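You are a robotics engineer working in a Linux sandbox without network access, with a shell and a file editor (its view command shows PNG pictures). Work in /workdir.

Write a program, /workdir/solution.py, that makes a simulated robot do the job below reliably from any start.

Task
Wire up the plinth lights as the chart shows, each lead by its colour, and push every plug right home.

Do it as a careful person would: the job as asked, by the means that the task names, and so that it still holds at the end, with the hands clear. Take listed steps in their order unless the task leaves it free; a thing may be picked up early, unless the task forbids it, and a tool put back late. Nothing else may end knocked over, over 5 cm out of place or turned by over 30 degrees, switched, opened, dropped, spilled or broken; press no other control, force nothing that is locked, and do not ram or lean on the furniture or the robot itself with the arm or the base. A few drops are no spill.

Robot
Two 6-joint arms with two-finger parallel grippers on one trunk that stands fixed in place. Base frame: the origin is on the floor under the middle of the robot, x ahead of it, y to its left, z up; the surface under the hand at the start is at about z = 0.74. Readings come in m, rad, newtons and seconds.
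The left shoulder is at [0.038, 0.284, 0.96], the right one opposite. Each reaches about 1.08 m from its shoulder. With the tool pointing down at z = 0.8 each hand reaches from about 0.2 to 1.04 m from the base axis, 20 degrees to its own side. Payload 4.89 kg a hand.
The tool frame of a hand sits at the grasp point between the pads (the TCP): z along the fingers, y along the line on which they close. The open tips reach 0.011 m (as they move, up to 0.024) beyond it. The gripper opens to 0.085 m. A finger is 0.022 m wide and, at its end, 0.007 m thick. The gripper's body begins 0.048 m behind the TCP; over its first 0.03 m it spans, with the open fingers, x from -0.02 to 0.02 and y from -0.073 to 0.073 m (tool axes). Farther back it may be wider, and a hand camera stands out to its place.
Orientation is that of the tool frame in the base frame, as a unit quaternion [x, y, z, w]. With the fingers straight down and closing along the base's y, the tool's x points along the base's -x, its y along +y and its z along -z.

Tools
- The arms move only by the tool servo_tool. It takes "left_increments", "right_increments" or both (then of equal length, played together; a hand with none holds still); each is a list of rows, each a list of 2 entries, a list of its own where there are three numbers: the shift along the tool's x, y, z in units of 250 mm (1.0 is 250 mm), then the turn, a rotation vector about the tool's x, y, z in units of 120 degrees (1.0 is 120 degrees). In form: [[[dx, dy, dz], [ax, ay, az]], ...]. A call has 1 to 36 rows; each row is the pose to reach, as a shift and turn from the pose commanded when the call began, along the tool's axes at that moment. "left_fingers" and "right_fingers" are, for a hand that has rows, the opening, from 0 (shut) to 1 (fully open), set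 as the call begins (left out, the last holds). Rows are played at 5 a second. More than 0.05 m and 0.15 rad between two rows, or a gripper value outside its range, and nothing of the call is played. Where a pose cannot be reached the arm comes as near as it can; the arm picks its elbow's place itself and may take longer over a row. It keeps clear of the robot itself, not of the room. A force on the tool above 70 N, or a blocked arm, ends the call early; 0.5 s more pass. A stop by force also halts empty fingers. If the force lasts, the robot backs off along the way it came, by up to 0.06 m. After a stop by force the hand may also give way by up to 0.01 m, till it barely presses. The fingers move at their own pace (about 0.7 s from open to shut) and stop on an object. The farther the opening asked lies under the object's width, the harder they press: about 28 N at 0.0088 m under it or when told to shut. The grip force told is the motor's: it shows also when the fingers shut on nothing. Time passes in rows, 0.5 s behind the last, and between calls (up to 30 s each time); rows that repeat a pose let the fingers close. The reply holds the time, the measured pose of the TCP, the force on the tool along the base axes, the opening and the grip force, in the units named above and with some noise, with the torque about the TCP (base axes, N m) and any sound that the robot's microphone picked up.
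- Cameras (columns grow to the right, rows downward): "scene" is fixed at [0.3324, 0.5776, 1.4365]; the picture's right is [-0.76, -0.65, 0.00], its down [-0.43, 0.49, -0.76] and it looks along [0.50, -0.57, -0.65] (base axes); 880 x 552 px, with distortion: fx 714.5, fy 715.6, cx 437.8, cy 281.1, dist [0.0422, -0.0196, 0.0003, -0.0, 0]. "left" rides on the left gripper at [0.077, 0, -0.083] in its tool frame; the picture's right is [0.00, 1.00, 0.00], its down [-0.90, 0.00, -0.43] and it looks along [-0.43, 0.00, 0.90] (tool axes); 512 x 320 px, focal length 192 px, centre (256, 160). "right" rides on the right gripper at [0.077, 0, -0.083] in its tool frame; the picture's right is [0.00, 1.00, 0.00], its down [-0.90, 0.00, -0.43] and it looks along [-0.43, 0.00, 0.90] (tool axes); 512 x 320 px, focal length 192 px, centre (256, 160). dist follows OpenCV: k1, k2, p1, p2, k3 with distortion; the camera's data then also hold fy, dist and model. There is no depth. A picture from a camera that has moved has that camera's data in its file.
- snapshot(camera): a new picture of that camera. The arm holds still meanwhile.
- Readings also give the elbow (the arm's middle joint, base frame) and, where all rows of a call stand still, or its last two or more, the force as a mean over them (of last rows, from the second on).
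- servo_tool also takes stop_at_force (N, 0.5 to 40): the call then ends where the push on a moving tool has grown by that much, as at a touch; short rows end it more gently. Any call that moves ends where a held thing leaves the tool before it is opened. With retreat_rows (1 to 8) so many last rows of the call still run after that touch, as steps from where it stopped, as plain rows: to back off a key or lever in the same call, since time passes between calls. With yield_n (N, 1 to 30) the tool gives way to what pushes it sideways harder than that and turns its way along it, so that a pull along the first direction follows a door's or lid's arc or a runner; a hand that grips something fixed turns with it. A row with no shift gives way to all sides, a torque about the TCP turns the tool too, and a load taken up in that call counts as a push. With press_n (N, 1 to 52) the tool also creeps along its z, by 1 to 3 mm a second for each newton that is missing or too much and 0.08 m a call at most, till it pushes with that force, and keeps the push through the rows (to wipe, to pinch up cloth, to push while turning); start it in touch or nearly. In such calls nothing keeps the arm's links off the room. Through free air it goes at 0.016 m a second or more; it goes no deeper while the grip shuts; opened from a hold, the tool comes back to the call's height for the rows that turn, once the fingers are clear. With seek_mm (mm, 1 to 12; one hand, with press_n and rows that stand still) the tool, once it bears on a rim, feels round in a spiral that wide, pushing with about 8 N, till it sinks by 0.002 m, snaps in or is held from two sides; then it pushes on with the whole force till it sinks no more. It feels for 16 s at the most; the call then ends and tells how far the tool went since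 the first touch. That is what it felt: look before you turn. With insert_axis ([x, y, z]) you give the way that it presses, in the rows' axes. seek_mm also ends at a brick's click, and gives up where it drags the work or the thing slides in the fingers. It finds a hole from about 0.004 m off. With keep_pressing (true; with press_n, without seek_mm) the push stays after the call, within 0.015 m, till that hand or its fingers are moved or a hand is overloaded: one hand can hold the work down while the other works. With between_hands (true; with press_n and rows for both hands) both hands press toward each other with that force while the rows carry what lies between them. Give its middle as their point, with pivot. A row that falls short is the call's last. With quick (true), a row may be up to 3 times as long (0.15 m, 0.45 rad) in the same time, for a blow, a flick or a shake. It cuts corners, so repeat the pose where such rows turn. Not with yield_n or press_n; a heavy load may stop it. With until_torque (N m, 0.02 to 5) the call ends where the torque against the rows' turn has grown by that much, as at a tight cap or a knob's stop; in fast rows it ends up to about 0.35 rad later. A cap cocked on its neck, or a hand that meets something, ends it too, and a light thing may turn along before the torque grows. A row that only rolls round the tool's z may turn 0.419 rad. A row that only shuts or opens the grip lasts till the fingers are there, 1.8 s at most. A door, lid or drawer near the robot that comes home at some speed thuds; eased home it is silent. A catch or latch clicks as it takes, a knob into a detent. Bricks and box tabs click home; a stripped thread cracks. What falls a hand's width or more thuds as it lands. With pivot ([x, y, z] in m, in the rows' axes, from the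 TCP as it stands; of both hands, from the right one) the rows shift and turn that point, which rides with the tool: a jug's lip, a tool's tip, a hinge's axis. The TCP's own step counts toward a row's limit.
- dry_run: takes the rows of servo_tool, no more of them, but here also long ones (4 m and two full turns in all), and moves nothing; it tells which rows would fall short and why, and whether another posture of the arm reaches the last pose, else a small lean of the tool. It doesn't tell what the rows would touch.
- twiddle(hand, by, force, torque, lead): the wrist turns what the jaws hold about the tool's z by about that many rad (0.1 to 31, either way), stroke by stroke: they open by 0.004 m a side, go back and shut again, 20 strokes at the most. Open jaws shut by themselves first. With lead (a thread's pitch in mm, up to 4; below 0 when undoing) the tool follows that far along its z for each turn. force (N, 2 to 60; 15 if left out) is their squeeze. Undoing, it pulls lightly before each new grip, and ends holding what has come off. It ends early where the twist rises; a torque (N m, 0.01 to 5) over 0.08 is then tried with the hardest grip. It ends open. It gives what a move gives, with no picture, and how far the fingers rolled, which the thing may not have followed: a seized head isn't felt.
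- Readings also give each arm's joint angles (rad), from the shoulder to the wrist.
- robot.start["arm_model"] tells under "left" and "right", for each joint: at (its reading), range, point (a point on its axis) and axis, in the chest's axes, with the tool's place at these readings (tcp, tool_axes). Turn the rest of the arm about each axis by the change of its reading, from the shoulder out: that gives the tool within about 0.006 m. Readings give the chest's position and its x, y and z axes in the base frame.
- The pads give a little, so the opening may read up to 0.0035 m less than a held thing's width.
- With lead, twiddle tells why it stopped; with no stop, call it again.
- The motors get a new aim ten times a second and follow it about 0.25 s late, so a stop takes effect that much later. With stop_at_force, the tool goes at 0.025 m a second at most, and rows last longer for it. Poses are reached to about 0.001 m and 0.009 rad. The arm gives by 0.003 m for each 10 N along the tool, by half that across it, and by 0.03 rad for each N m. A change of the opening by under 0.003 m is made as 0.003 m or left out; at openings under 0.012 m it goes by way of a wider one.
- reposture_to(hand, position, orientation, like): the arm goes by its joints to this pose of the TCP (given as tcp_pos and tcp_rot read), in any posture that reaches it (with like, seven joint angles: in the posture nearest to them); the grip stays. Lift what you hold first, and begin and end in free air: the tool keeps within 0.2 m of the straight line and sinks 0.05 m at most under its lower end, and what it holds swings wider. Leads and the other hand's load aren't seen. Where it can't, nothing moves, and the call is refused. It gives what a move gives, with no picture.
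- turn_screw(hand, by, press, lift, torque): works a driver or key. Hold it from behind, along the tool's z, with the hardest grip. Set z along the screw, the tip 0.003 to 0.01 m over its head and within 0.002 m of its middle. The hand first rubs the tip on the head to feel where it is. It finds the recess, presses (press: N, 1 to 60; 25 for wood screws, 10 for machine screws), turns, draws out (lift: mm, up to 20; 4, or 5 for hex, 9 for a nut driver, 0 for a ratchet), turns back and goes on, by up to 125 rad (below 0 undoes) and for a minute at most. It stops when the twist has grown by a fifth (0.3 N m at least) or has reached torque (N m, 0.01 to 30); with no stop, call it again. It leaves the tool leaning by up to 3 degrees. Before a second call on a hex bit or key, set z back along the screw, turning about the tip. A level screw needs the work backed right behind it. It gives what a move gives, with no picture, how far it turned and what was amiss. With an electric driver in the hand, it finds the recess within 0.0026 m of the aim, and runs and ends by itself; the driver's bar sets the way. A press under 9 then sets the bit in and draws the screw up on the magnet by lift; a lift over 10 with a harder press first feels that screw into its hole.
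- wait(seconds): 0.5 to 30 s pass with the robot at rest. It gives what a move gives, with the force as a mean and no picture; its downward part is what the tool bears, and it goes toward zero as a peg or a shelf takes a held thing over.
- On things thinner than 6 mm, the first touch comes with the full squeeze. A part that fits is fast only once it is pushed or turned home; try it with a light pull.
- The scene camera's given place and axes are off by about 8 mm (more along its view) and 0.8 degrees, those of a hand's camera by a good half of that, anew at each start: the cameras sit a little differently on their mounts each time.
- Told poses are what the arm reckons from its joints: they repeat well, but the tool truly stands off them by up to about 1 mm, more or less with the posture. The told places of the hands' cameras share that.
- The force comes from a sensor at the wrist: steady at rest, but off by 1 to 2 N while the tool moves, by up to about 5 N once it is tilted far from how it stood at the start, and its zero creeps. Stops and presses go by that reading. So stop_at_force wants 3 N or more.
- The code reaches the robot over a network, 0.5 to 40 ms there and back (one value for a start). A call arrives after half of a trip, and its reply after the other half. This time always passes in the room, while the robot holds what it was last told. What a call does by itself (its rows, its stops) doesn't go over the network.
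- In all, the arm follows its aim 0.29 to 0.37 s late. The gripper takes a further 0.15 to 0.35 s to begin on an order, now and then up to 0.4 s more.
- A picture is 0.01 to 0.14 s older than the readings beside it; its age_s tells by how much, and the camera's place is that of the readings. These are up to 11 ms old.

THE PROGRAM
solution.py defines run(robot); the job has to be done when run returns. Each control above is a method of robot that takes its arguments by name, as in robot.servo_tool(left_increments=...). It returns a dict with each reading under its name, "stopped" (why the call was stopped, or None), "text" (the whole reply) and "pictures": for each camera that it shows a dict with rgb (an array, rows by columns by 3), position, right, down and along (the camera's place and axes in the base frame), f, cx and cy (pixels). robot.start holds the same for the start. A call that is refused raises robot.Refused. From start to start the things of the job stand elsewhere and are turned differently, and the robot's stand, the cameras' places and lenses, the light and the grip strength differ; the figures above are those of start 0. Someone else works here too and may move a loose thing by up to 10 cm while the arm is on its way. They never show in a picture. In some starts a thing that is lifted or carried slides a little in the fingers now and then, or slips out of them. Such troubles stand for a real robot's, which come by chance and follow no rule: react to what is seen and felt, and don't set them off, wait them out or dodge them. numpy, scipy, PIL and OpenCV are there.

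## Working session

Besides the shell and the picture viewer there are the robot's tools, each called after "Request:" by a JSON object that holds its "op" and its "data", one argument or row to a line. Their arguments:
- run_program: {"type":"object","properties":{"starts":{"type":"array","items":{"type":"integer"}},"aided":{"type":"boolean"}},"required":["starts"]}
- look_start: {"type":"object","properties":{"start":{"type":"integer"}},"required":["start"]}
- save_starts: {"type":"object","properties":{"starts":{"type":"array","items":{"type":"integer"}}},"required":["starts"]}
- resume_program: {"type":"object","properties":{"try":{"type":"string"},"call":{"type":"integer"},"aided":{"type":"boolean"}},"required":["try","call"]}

Start 0 reads:
time_s: 0.0
left_tcp_pos: [0.5953, 0.1983, 1.0948]
left_tcp_rot: [0.0, 1.0, 0.0, 0.0]
left_ft_force: [0.0, 0.0, 0.0]
left_torque: [0.0, 0.0, 0.0]
left_grip_width: 0.0852
left_grip_force: 0.1
left_joint angles: [0.159, 0.175, 0.0, 1.503, 1.679, 1.571, 0.161]
left_elbow: [0.132, 0.4009, 1.3791]
right_tcp_pos: [0.6315, -0.2363, 1.0401]
right_tcp_rot: [0.0, 1.0, 0.0, 0.0]
right_ft_force: [0.0, 0.0, 0.0]
right_torque: [0.0, 0.0, 0.0]
right_grip_width: 0.0852
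right_grip_force: 0.0
right_joint angles: [0.086, 0.246, 0.0, 1.555, 1.803, 1.571, 0.086]
right_elbow: [0.1628, -0.4042, 1.3719]
chest position: [0.0, -0.0, 0.9598]
chest axes: [[1.0, 0.0, 0.0], [0.0, 1.0, 0.0], [0.0, 0.0, 1.0]]
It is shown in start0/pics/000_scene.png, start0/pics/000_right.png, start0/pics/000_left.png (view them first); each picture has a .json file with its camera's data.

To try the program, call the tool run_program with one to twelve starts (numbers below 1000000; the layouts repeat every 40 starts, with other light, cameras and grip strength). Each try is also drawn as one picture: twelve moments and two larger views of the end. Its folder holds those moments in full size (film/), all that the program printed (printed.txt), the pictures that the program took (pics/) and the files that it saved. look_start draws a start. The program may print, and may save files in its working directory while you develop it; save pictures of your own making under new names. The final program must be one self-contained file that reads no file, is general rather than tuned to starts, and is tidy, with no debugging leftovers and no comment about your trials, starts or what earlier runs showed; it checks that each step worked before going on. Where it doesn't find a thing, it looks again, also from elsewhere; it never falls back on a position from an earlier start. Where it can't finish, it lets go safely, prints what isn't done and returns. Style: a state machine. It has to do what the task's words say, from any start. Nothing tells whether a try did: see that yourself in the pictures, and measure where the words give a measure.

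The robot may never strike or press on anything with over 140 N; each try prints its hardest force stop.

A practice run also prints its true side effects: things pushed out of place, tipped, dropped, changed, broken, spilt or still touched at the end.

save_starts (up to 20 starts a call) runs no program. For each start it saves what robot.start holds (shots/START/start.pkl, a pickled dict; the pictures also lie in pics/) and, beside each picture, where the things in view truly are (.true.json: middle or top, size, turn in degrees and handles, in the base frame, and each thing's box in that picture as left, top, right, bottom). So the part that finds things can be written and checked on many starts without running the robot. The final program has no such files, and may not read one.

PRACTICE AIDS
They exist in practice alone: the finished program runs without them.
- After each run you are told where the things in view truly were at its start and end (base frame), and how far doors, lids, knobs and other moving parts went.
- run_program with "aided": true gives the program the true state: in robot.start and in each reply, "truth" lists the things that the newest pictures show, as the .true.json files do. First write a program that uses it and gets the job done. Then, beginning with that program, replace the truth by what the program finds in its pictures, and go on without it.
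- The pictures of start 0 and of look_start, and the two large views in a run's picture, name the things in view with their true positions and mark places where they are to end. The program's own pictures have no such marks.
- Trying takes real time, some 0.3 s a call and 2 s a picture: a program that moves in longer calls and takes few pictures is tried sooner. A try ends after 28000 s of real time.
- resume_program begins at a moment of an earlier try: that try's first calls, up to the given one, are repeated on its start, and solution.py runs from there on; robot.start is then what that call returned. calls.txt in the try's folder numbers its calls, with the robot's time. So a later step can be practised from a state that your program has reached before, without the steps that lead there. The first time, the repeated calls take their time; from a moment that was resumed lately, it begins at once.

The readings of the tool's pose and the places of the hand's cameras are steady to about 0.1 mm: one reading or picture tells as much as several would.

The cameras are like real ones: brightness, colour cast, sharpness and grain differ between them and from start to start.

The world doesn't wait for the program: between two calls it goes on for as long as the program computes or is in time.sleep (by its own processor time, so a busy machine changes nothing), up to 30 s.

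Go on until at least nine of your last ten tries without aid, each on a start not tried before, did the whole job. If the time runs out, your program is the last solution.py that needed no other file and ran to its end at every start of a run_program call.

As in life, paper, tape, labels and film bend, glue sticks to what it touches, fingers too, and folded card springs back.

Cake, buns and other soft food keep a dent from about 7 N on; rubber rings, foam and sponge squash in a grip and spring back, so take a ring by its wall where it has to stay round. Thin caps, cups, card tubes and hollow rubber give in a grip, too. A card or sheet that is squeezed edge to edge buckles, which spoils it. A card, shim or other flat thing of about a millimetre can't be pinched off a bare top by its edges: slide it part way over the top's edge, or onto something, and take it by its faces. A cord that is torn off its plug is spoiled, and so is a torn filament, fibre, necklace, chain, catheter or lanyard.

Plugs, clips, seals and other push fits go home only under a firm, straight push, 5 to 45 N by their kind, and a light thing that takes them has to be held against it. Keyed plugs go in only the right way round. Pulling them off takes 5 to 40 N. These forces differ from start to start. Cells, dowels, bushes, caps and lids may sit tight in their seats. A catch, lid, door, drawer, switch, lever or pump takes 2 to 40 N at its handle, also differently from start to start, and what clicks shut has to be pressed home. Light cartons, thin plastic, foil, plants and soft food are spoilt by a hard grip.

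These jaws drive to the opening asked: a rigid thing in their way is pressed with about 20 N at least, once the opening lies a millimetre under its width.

```bash
cd /workdir; ls -laR . | head -50; cat start0/pics/*.json; nproc; python3 -c "import cv2, numpy, scipy; print(cv2.__version__, numpy.__version__, scipy.__version__)"
```

```text
.:
total 16
drwxr-xr-x  4 agent agent 4096 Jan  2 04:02 .
drwxr-xr-x 22 root  root  4096 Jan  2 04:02 ..
drwxr-xr-x  2 agent agent 4096 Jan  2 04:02 pics
drwxr-xr-x  3 agent agent 4096 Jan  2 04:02 start0

./pics:
total 8
drwxr-xr-x 2 agent agent 4096 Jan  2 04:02 .
drwxr-xr-x 4 agent agent 4096 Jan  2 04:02 ..

./start0:
total 12
drwxr-xr-x 3 agent agent 4096 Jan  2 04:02 .
drwxr-xr-x 4 agent agent 4096 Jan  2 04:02 ..
drwxr-xr-x 2 agent agent 4096 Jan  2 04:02 pics

./start0/pics:
total 1280
drwxr-xr-x 2 agent agent   4096 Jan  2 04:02 .
drwxr-xr-x 3 agent agent   4096 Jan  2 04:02 ..
-rw-r--r-- 1 agent agent    195 Jan  1  1970 000_left.json
-rw-r--r-- 1 agent agent 220035 Jan  1  1970 000_left.png
-rw-r--r-- 1 agent agent    195 Jan  1  1970 000_right.json
-rw-r--r-- 1 agent agent 234640 Jan  1  1970 000_right.png
-rw-r--r-- 1 agent agent    273 Jan  1  1970 000_scene.json
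-rw-r--r-- 1 agent agent 829496 Jan  1  1970 000_scene.png
{"position": [0.5181, 0.1984, 1.1773], "right": [-0.0003, 1.0, -0.0003], "down": [0.9024, 0.0004, 0.431], "along": [0.431, -0.0002, -0.9024], "f": 192.4, "cx": 256.0, "cy": 160.0, "age_s": 0.092}{"position": [0.5544, -0.2366, 1.1232], "right": [-0.0, 1.0, -0.0007], "down": [0.9027, 0.0004, 0.4303], "along": [0.4303, -0.0006, -0.9027], "f": 192.4, "cx": 256.0, "cy": 160.0, "age_s": 0.103}{"position": [0.3324, 0.5776, 1.4365], "right": [-0.7559, -0.6547, 0.0], "down": [-0.4255, 0.4913, -0.7599], "along": [0.4975, -0.5744, -0.65], "f": 714.5, "cx": 437.8, "cy": 281.1, "fy": 715.6, "dist": [0.0422, -0.0196, 0.0003, -0.0, 0], "model": "radial", "age_s": 0.092}2
4.12.0 2.3.5 1.16.1
```

View /workdir/start0/pics/000_scene.png

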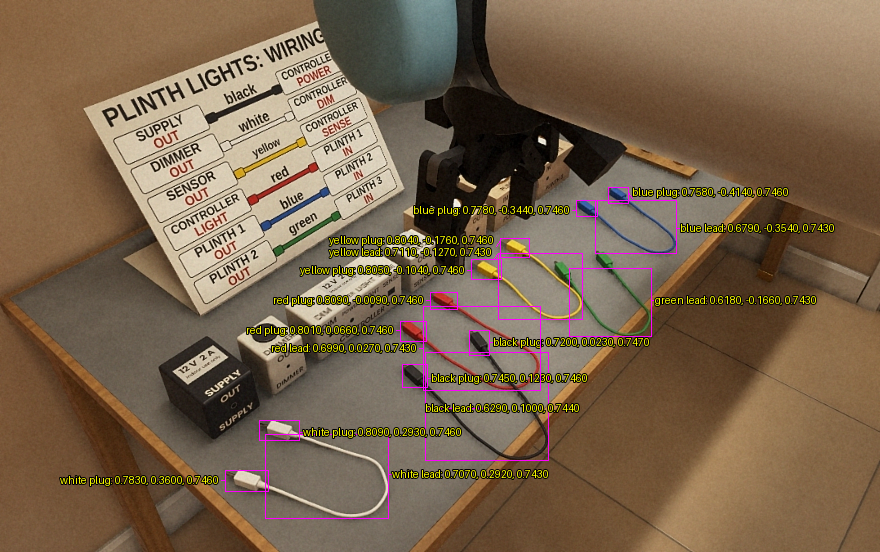

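View /workdir/start0/pics/000_left.png

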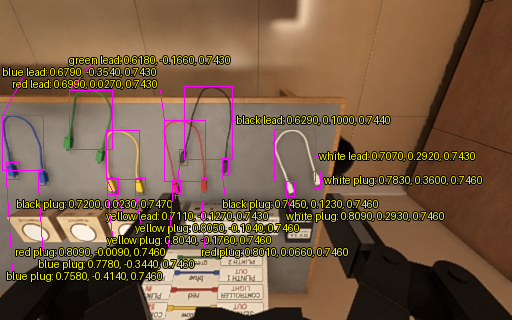

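View /workdir/start0/pics/000_right.png

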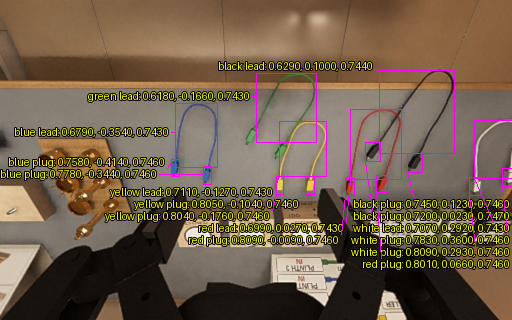

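Request:
{"op": "save_starts", "data": {
  "starts": [0,1,2,3,4,5,6,7,8,9,10,11,12,13,14,15,16,17,18,19]
}}

```text
shots/0: start.pkl, pics/000_scene.true.json, pics/000_right.true.json, pics/000_left.true.json
shots/1: start.pkl, pics/000_scene.true.json, pics/000_right.true.json, pics/000_left.true.json
shots/2: start.pkl, pics/000_scene.true.json, pics/000_right.true.json, pics/000_left.true.json
shots/3: start.pkl, pics/000_scene.true.json, pics/000_right.true.json, pics/000_left.true.json
shots/4: start.pkl, pics/000_scene.true.json, pics/000_right.true.json, pics/000_left.true.json
shots/5: start.pkl, pics/000_scene.true.json, pics/000_right.true.json, pics/000_left.true.json
shots/6: start.pkl, pics/000_scene.true.json, pics/000_right.true.json, pics/000_left.true.json
shots/7: start.pkl, pics/000_scene.true.json, pics/000_right.true.json, pics/000_left.true.json
shots/8: start.pkl, pics/000_scene.true.json, pics/000_right.true.json, pics/000_left.true.json
shots/9: start.pkl, pics/000_scene.true.json, pics/000_right.true.json, pics/000_left.true.json
shots/10: start.pkl, pics/000_scene.true.json, pics/000_right.true.json, pics/000_left.true.json
shots/11: start.pkl, pics/000_scene.true.json, pics/000_right.true.json, pics/000_left.true.json
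shots/12: start.pkl, pics/000_scene.true.json, pics/000_right.true.json, pics/000_left.true.json
shots/13: start.pkl, pics/000_scene.true.json, pics/000_right.true.json, pics/000_left.true.json
shots/14: start.pkl, pics/000_scene.true.json, pics/000_right.true.json, pics/000_left.true.json
shots/15: start.pkl, pics/000_scene.true.json, pics/000_right.true.json, pics/000_left.true.json
shots/16: start.pkl, pics/000_scene.true.json, pics/000_right.true.json, pics/000_left.true.json
shots/17: start.pkl, pics/000_scene.true.json, pics/000_right.true.json, pics/000_left.true.json
shots/18: start.pkl, pics/000_scene.true.json, pics/000_right.true.json, pics/000_left.true.json
shots/19: start.pkl, pics/000_scene.true.json, pics/000_right.true.json, pics/000_left.true.json
```

Request:
{"op": "save_starts", "data": {
  "starts": [20,21,22,23,24,25,26,27,28,29]
}}

```text
shots/20: start.pkl, pics/000_scene.true.json, pics/000_right.true.json, pics/000_left.true.json
shots/21: start.pkl, pics/000_scene.true.json, pics/000_right.true.json, pics/000_left.true.json
shots/22: start.pkl, pics/000_scene.true.json, pics/000_right.true.json, pics/000_left.true.json
shots/23: start.pkl, pics/000_scene.true.json, pics/000_right.true.json, pics/000_left.true.json
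shots/24: start.pkl, pics/000_scene.true.json, pics/000_right.true.json, pics/000_left.true.json
shots/25: start.pkl, pics/000_scene.true.json, pics/000_right.true.json, pics/000_left.true.json
shots/26: start.pkl, pics/000_scene.true.json, pics/000_right.true.json, pics/000_left.true.json
shots/27: start.pkl, pics/000_scene.true.json, pics/000_right.true.json, pics/000_left.true.json
shots/28: start.pkl, pics/000_scene.true.json, pics/000_right.true.json, pics/000_left.true.json
shots/29: start.pkl, pics/000_scene.true.json, pics/000_right.true.json, pics/000_left.true.json
```

```bash
cd /workdir; ls -R shots/0; cat shots/0/pics/000_scene.true.json; echo; python3 -c "
import pickle
d=pickle.load(open('shots/0/start.pkl','rb'))
for k,v in d.items():
    if k!='pictures': print(k,':',v)
for k,v in d['pictures'].items():
    print(k,{a:(b if a!='rgb' else b.shape) for a,b in v.items()})
"
```

```text
shots/0:
pics
start.pkl

shots/0/pics:
000_left.json
000_left.png
000_left.true.json
000_right.json
000_right.png
000_right.true.json
000_scene.json
000_scene.png
000_scene.true.json
{"time_s": 0.0, "things": [{"name": "black lead", "centre": [0.629, 0.1, 0.744], "corners": [[0.58, 0.141, 0.742], [0.563, 0.092, 0.742], [0.7, 0.03, 0.746], [0.724, 0.126, 0.746]], "top_z": 0.747, "box": [425, 352, 548, 460]}, {"name": "black plug", "centre": [0.745, 0.123, 0.746], "size": [0.013, 0.013, 0.046], "yaw": -98.0, "tilt": 90, "foot_top_z": [0.74, 0.753], "box": [402, 364, 427, 387]}, {"name": "black plug", "centre": [0.72, 0.023, 0.747], "size": [0.013, 0.013, 0.046], "yaw": -112.0, "tilt": 90, "foot_top_z": [0.74, 0.753], "box": [469, 330, 489, 355]}, {"name": "white lead", "centre": [0.707, 0.292, 0.743], "corners": [[0.761, 0.351, 0.746], [0.654, 0.299, 0.742], [0.681, 0.25, 0.742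], [0.787, 0.284, 0.746]], "top_z": 0.747, "box": [265, 434, 388, 518]}, {"name": "white plug", "centre": [0.783, 0.36, 0.746], "size": [0.013, 0.013, 0.051], "yaw": -69.0, "tilt": 90, "foot_top_z": [0.74, 0.753], "box": [225, 470, 268, 491]}, {"name": "white plug", "centre": [0.809, 0.293, 0.746], "size": [0.013, 0.013, 0.051], "yaw": -69.0, "tilt": 90, "foot_top_z": [0.74, 0.753], "box": [259, 420, 299, 440]}, {"name": "yellow lead", "centre": [0.711, -0.127, 0.743], "corners": [[0.67, -0.09, 0.742], [0.661, -0.141, 0.742], [0.781, -0.176, 0.746], [0.782, -0.104, 0.746]], "top_z": 0.747, "box": [498, 253, 582, 319]}, {"name": "yellow plug", "centre": [0.805, -0.104, 0.746], "size": [0.015, 0.013, 0.05], "yaw": -91.0, "tilt": 90, "foot_top_z": [0.74, 0.753], "box": [471, 259, 501, 279]}, {"name": "yellow plug", "centre": [0.804, -0.176, 0.746], "size": [0.015, 0.013, 0.05], "yaw": -91.0, "tilt": 90, "foot_top_z": [0.74, 0.753], "box": [500, 238, 529, 257]}, {"name": "red lead", "centre": [0.699, 0.027, 0.743], "corners": [[0.78, 0.067, 0.746], [0.64, 0.054, 0.742], [0.642, -0.004, 0.742], [0.788, -0.01, 0.746]], "top_z": 0.747, "box": [423, 306, 540, 390]}, {"name": "red plug", "centre": [0.801, 0.066, 0.746], "size": [0.013, 0.013, 0.046], "yaw": -95.0, "tilt": 90, "foot_top_z": [0.74, 0.753], "box": [400, 321, 426, 341]}, {"name": "red plug", "centre": [0.809, -0.009, 0.746], "size": [0.013, 0.013, 0.046], "yaw": -89.0, "tilt": 90, "foot_top_z": [0.74, 0.753], "box": [430, 292, 457, 309]}, {"name": "blue lead", "centre": [0.679, -0.354, 0.743], "corners": [[0.636, -0.318, 0.742], [0.625, -0.362, 0.742], [0.738, -0.408, 0.746], [0.757, -0.339, 0.746]], "top_z": 0.747, "box": [595, 200, 676, 253]}, {"name": "blue plug", "centre": [0.778, -0.344, 0.746], "size": [0.013,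 0.013, 0.046], "yaw": -106.0, "tilt": 90, "foot_top_z": [0.74, 0.753], "box": [576, 200, 597, 216]}, {"name": "blue plug", "centre": [0.758, -0.414, 0.746], "size": [0.013, 0.013, 0.046], "yaw": -106.0, "tilt": 90, "foot_top_z": [0.74, 0.753], "box": [608, 187, 628, 203]}, {"name": "green lead", "centre": [0.618, -0.166, 0.743], "corners": [[0.589, -0.121, 0.742], [0.569, -0.173, 0.742], [0.664, -0.232, 0.746], [0.698, -0.168, 0.746]], "top_z": 0.747, "box": [569, 268, 651, 336]}]}
stopped : None
text : time_s: 0.0
left_tcp_pos: [0.5953, 0.1983, 1.0948]
left_tcp_rot: [0.0, 1.0, 0.0, 0.0]
left_ft_force: [0.0, 0.0, 0.0]
left_torque: [0.0, 0.0, 0.0]
left_grip_width: 0.0852
left_grip_force: 0.1
left_joint angles: [0.159, 0.175, 0.0, 1.503, 1.679, 1.571, 0.161]
left_elbow: [0.132, 0.4009, 1.3791]
right_tcp_pos: [0.6315, -0.2363, 1.0401]
right_tcp_rot: [0.0, 1.0, 0.0, 0.0]
right_ft_force: [0.0, 0.0, 0.0]
right_torque: [0.0, 0.0, 0.0]
right_grip_width: 0.0852
right_grip_force: 0.0
right_joint angles: [0.086, 0.246, 0.0, 1.555, 1.803, 1.571, 0.086]
right_elbow: [0.1628, -0.4042, 1.3719]
chest position: [0.0, -0.0, 0.9598]
chest axes: [[1.0, 0.0, 0.0], [0.0, 1.0, 0.0], [0.0, 0.0, 1.0]]
time_s : 0.0
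left_tcp_pos : [0.5953, 0.1983, 1.0948]
left_tcp_rot : [0.0, 1.0, 0.0, 0.0]
left_ft_force : [0.0, 0.0, 0.0]
left_torque : [0.0, 0.0, 0.0]
left_grip_width : 0.0852
left_grip_force : 0.1
left_joint angles : [0.159, 0.175, 0.0, 1.503, 1.679, 1.571, 0.161]
left_elbow : [0.132, 0.4009, 1.3791]
right_tcp_pos : [0.6315, -0.2363, 1.0401]
right_tcp_rot : [0.0, 1.0, 0.0, 0.0]
right_ft_force : [0.0, 0.0, 0.0]
right_torque : [0.0, 0.0, 0.0]
right_grip_width : 0.0852
right_grip_force : 0.0
right_joint angles : [0.086, 0.246, 0.0, 1.555, 1.803, 1.571, 0.086]
right_elbow : [0.1628, -0.4042, 1.3719]
chest position : [0.0, -0.0, 0.9598]
chest axes : [[1.0, 0.0, 0.0], [0.0, 1.0, 0.0], [0.0, 0.0, 1.0]]
arm_model : {'left': {'at': [0.15952, 0.17471, 0.0, 1.5029, 1.67831, 1.5708, 0.1597], 'range': [[-2.96706, 2.96706], [-1.65806, 1.95477], [0.0, 0.0], [0.03491, 2.86234], [-1.15192, 4.76475], [-2.96706, 2.96706], [-3.05433, 3.05433]], 'point': [[0.06, 0.42, 0.0], [0.0381, 0.2838, 0.0], [0.0381, 0.2838, 0.0], [0.1318, 0.4014, 0.4185], [0.5166, 0.3395, 0.3768], [0.4965, 0.2141, 0.3768], [0.5953, 0.1982, 0.2769]], 'axis': [[0.0, 0.0, -1.0], [0.1588, 0.9873, 0.0], [0.0, 0.0, 0.0], [0.1588, 0.9873, 0.0], [-0.1588, -0.9873, 0.0], [0.9873, -0.1588, 0.0007], [-0.0007, 0.0001, 1.0]], 'slides': [False, False, False, False, False, False, False], 'tcp': [0.5954, 0.1982, 0.1348], 'tool_axes': [[-1.0, -0.0003, -0.0007], [-0.0003, 1.0, -0.0001], [0.0007, -0.0001, -1.0]]}, 'right': {'at': [0.08604, 0.24662, 0.0, 1.55579, 1.80223, 1.57097, 0.08604], 'range': [[-2.96706, 2.96706], [-1.65806, 1.95477], [0.0, 0.0], [0.03491, 2.86234], [-1.15192, 4.76475], [-2.96706, 2.96706], [-3.05433, 3.05433]], 'point': [[0.06, -0.42, 0.0], [0.0482, -0.2825, 0.0], [0.0482, -0.2825, 0.0], [0.1628, -0.4041, 0.4121], [0.5429, -0.3714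, 0.3222], [0.532, -0.2448, 0.3222], [0.6316, -0.2363, 0.2221]], 'axis': [[0.0, 0.0, 1.0], [-0.0859, 0.9963, 0.0], [0.0, 0.0, 0.0], [-0.0859, 0.9963, 0.0], [0.0859, -0.9963, 0.0], [-0.9963, -0.0859, 0.0002], [-0.0002, -0.0001, -1.0]], 'slides': [False, False, False, False, False, False, False], 'tcp': [0.6316, -0.2363, 0.0801], 'tool_axes': [[-1.0, 0.0, 0.0002], [0.0, 1.0, -0.0001], [-0.0002, -0.0001, -1.0]]}}
scene {'position': array([0.3324, 0.5776, 1.4365]), 'right': array([-0.7559, -0.6547,  0.    ]), 'down': array([-0.4255,  0.4913, -0.7599]), 'along': array([ 0.4975, -0.5744, -0.65  ]), 'f': 714.5, 'cx': 437.8, 'cy': 281.1, 'fy': 715.6, 'dist': array([ 0.0422, -0.0196,  0.0003, -0.    ,  0.    ]), 'model': 'radial', 'age_s': 0.092, 'rgb': (552, 880, 3)}
right {'position': array([ 0.5544, -0.2366,  1.1232]), 'right': array([-0.e+00,  1.e+00, -7.e-04]), 'down': array([9.027e-01, 4.000e-04, 4.303e-01]), 'along': array([ 4.303e-01, -6.000e-04, -9.027e-01]), 'f': 192.4, 'cx': 256.0, 'cy': 160.0, 'age_s': 0.103, 'rgb': (320, 512, 3)}
left {'position': array([0.5181, 0.1984, 1.1773]), 'right': array([-3.e-04,  1.e+00, -3.e-04]), 'down': array([9.024e-01, 4.000e-04, 4.310e-01]), 'along': array([ 4.310e-01, -2.000e-04, -9.024e-01]), 'f': 192.4, 'cx': 256.0, 'cy': 160.0, 'age_s': 0.092, 'rgb': (320, 512, 3)}
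```

```bash
cd /workdir; mkdir -p v; cat > mont.py <<'E'
import sys, cv2, numpy as np
def mont(files, out, cols=2, scale=1.0):
    ims=[cv2.imread(f) if isinstance(f,str) else f for f in files]
    ims=[cv2.resize(i,None,fx=scale,fy=scale,interpolation=cv2.INTER_CUBIC if scale>1 else cv2.INTER_AREA) for i in ims]
    h=max(i.shape[0] for i in ims); w=max(i.shape[1] for i in ims)
    rows=(len(ims)+cols-1)//cols
    M=np.zeros((rows*h,cols*w,3),np.uint8)
    for k,i in enumerate(ims):
        M[(k//cols)*h:(k//cols)*h+i.shape[0],(k%cols)*w:(k%cols)*w+i.shape[1]]=i
    cv2.imwrite(out,M)
if __name__=='__main__':
    mont(sys.argv[4:],sys.argv[1],int(sys.argv[2]),float(sys.argv[3]))
E
python3 mont.py v/a.png 2 1 shots/{0,1,2,3}/pics/000_scene.png; python3 mont.py v/b.png 2 1 shots/{4,5,6,7}/pics/000_scene.png;  python3 mont.py v/c.png 2 1 shots/{8,9,10,11}/pics/000_scene.png
```

```text
(no output)
```

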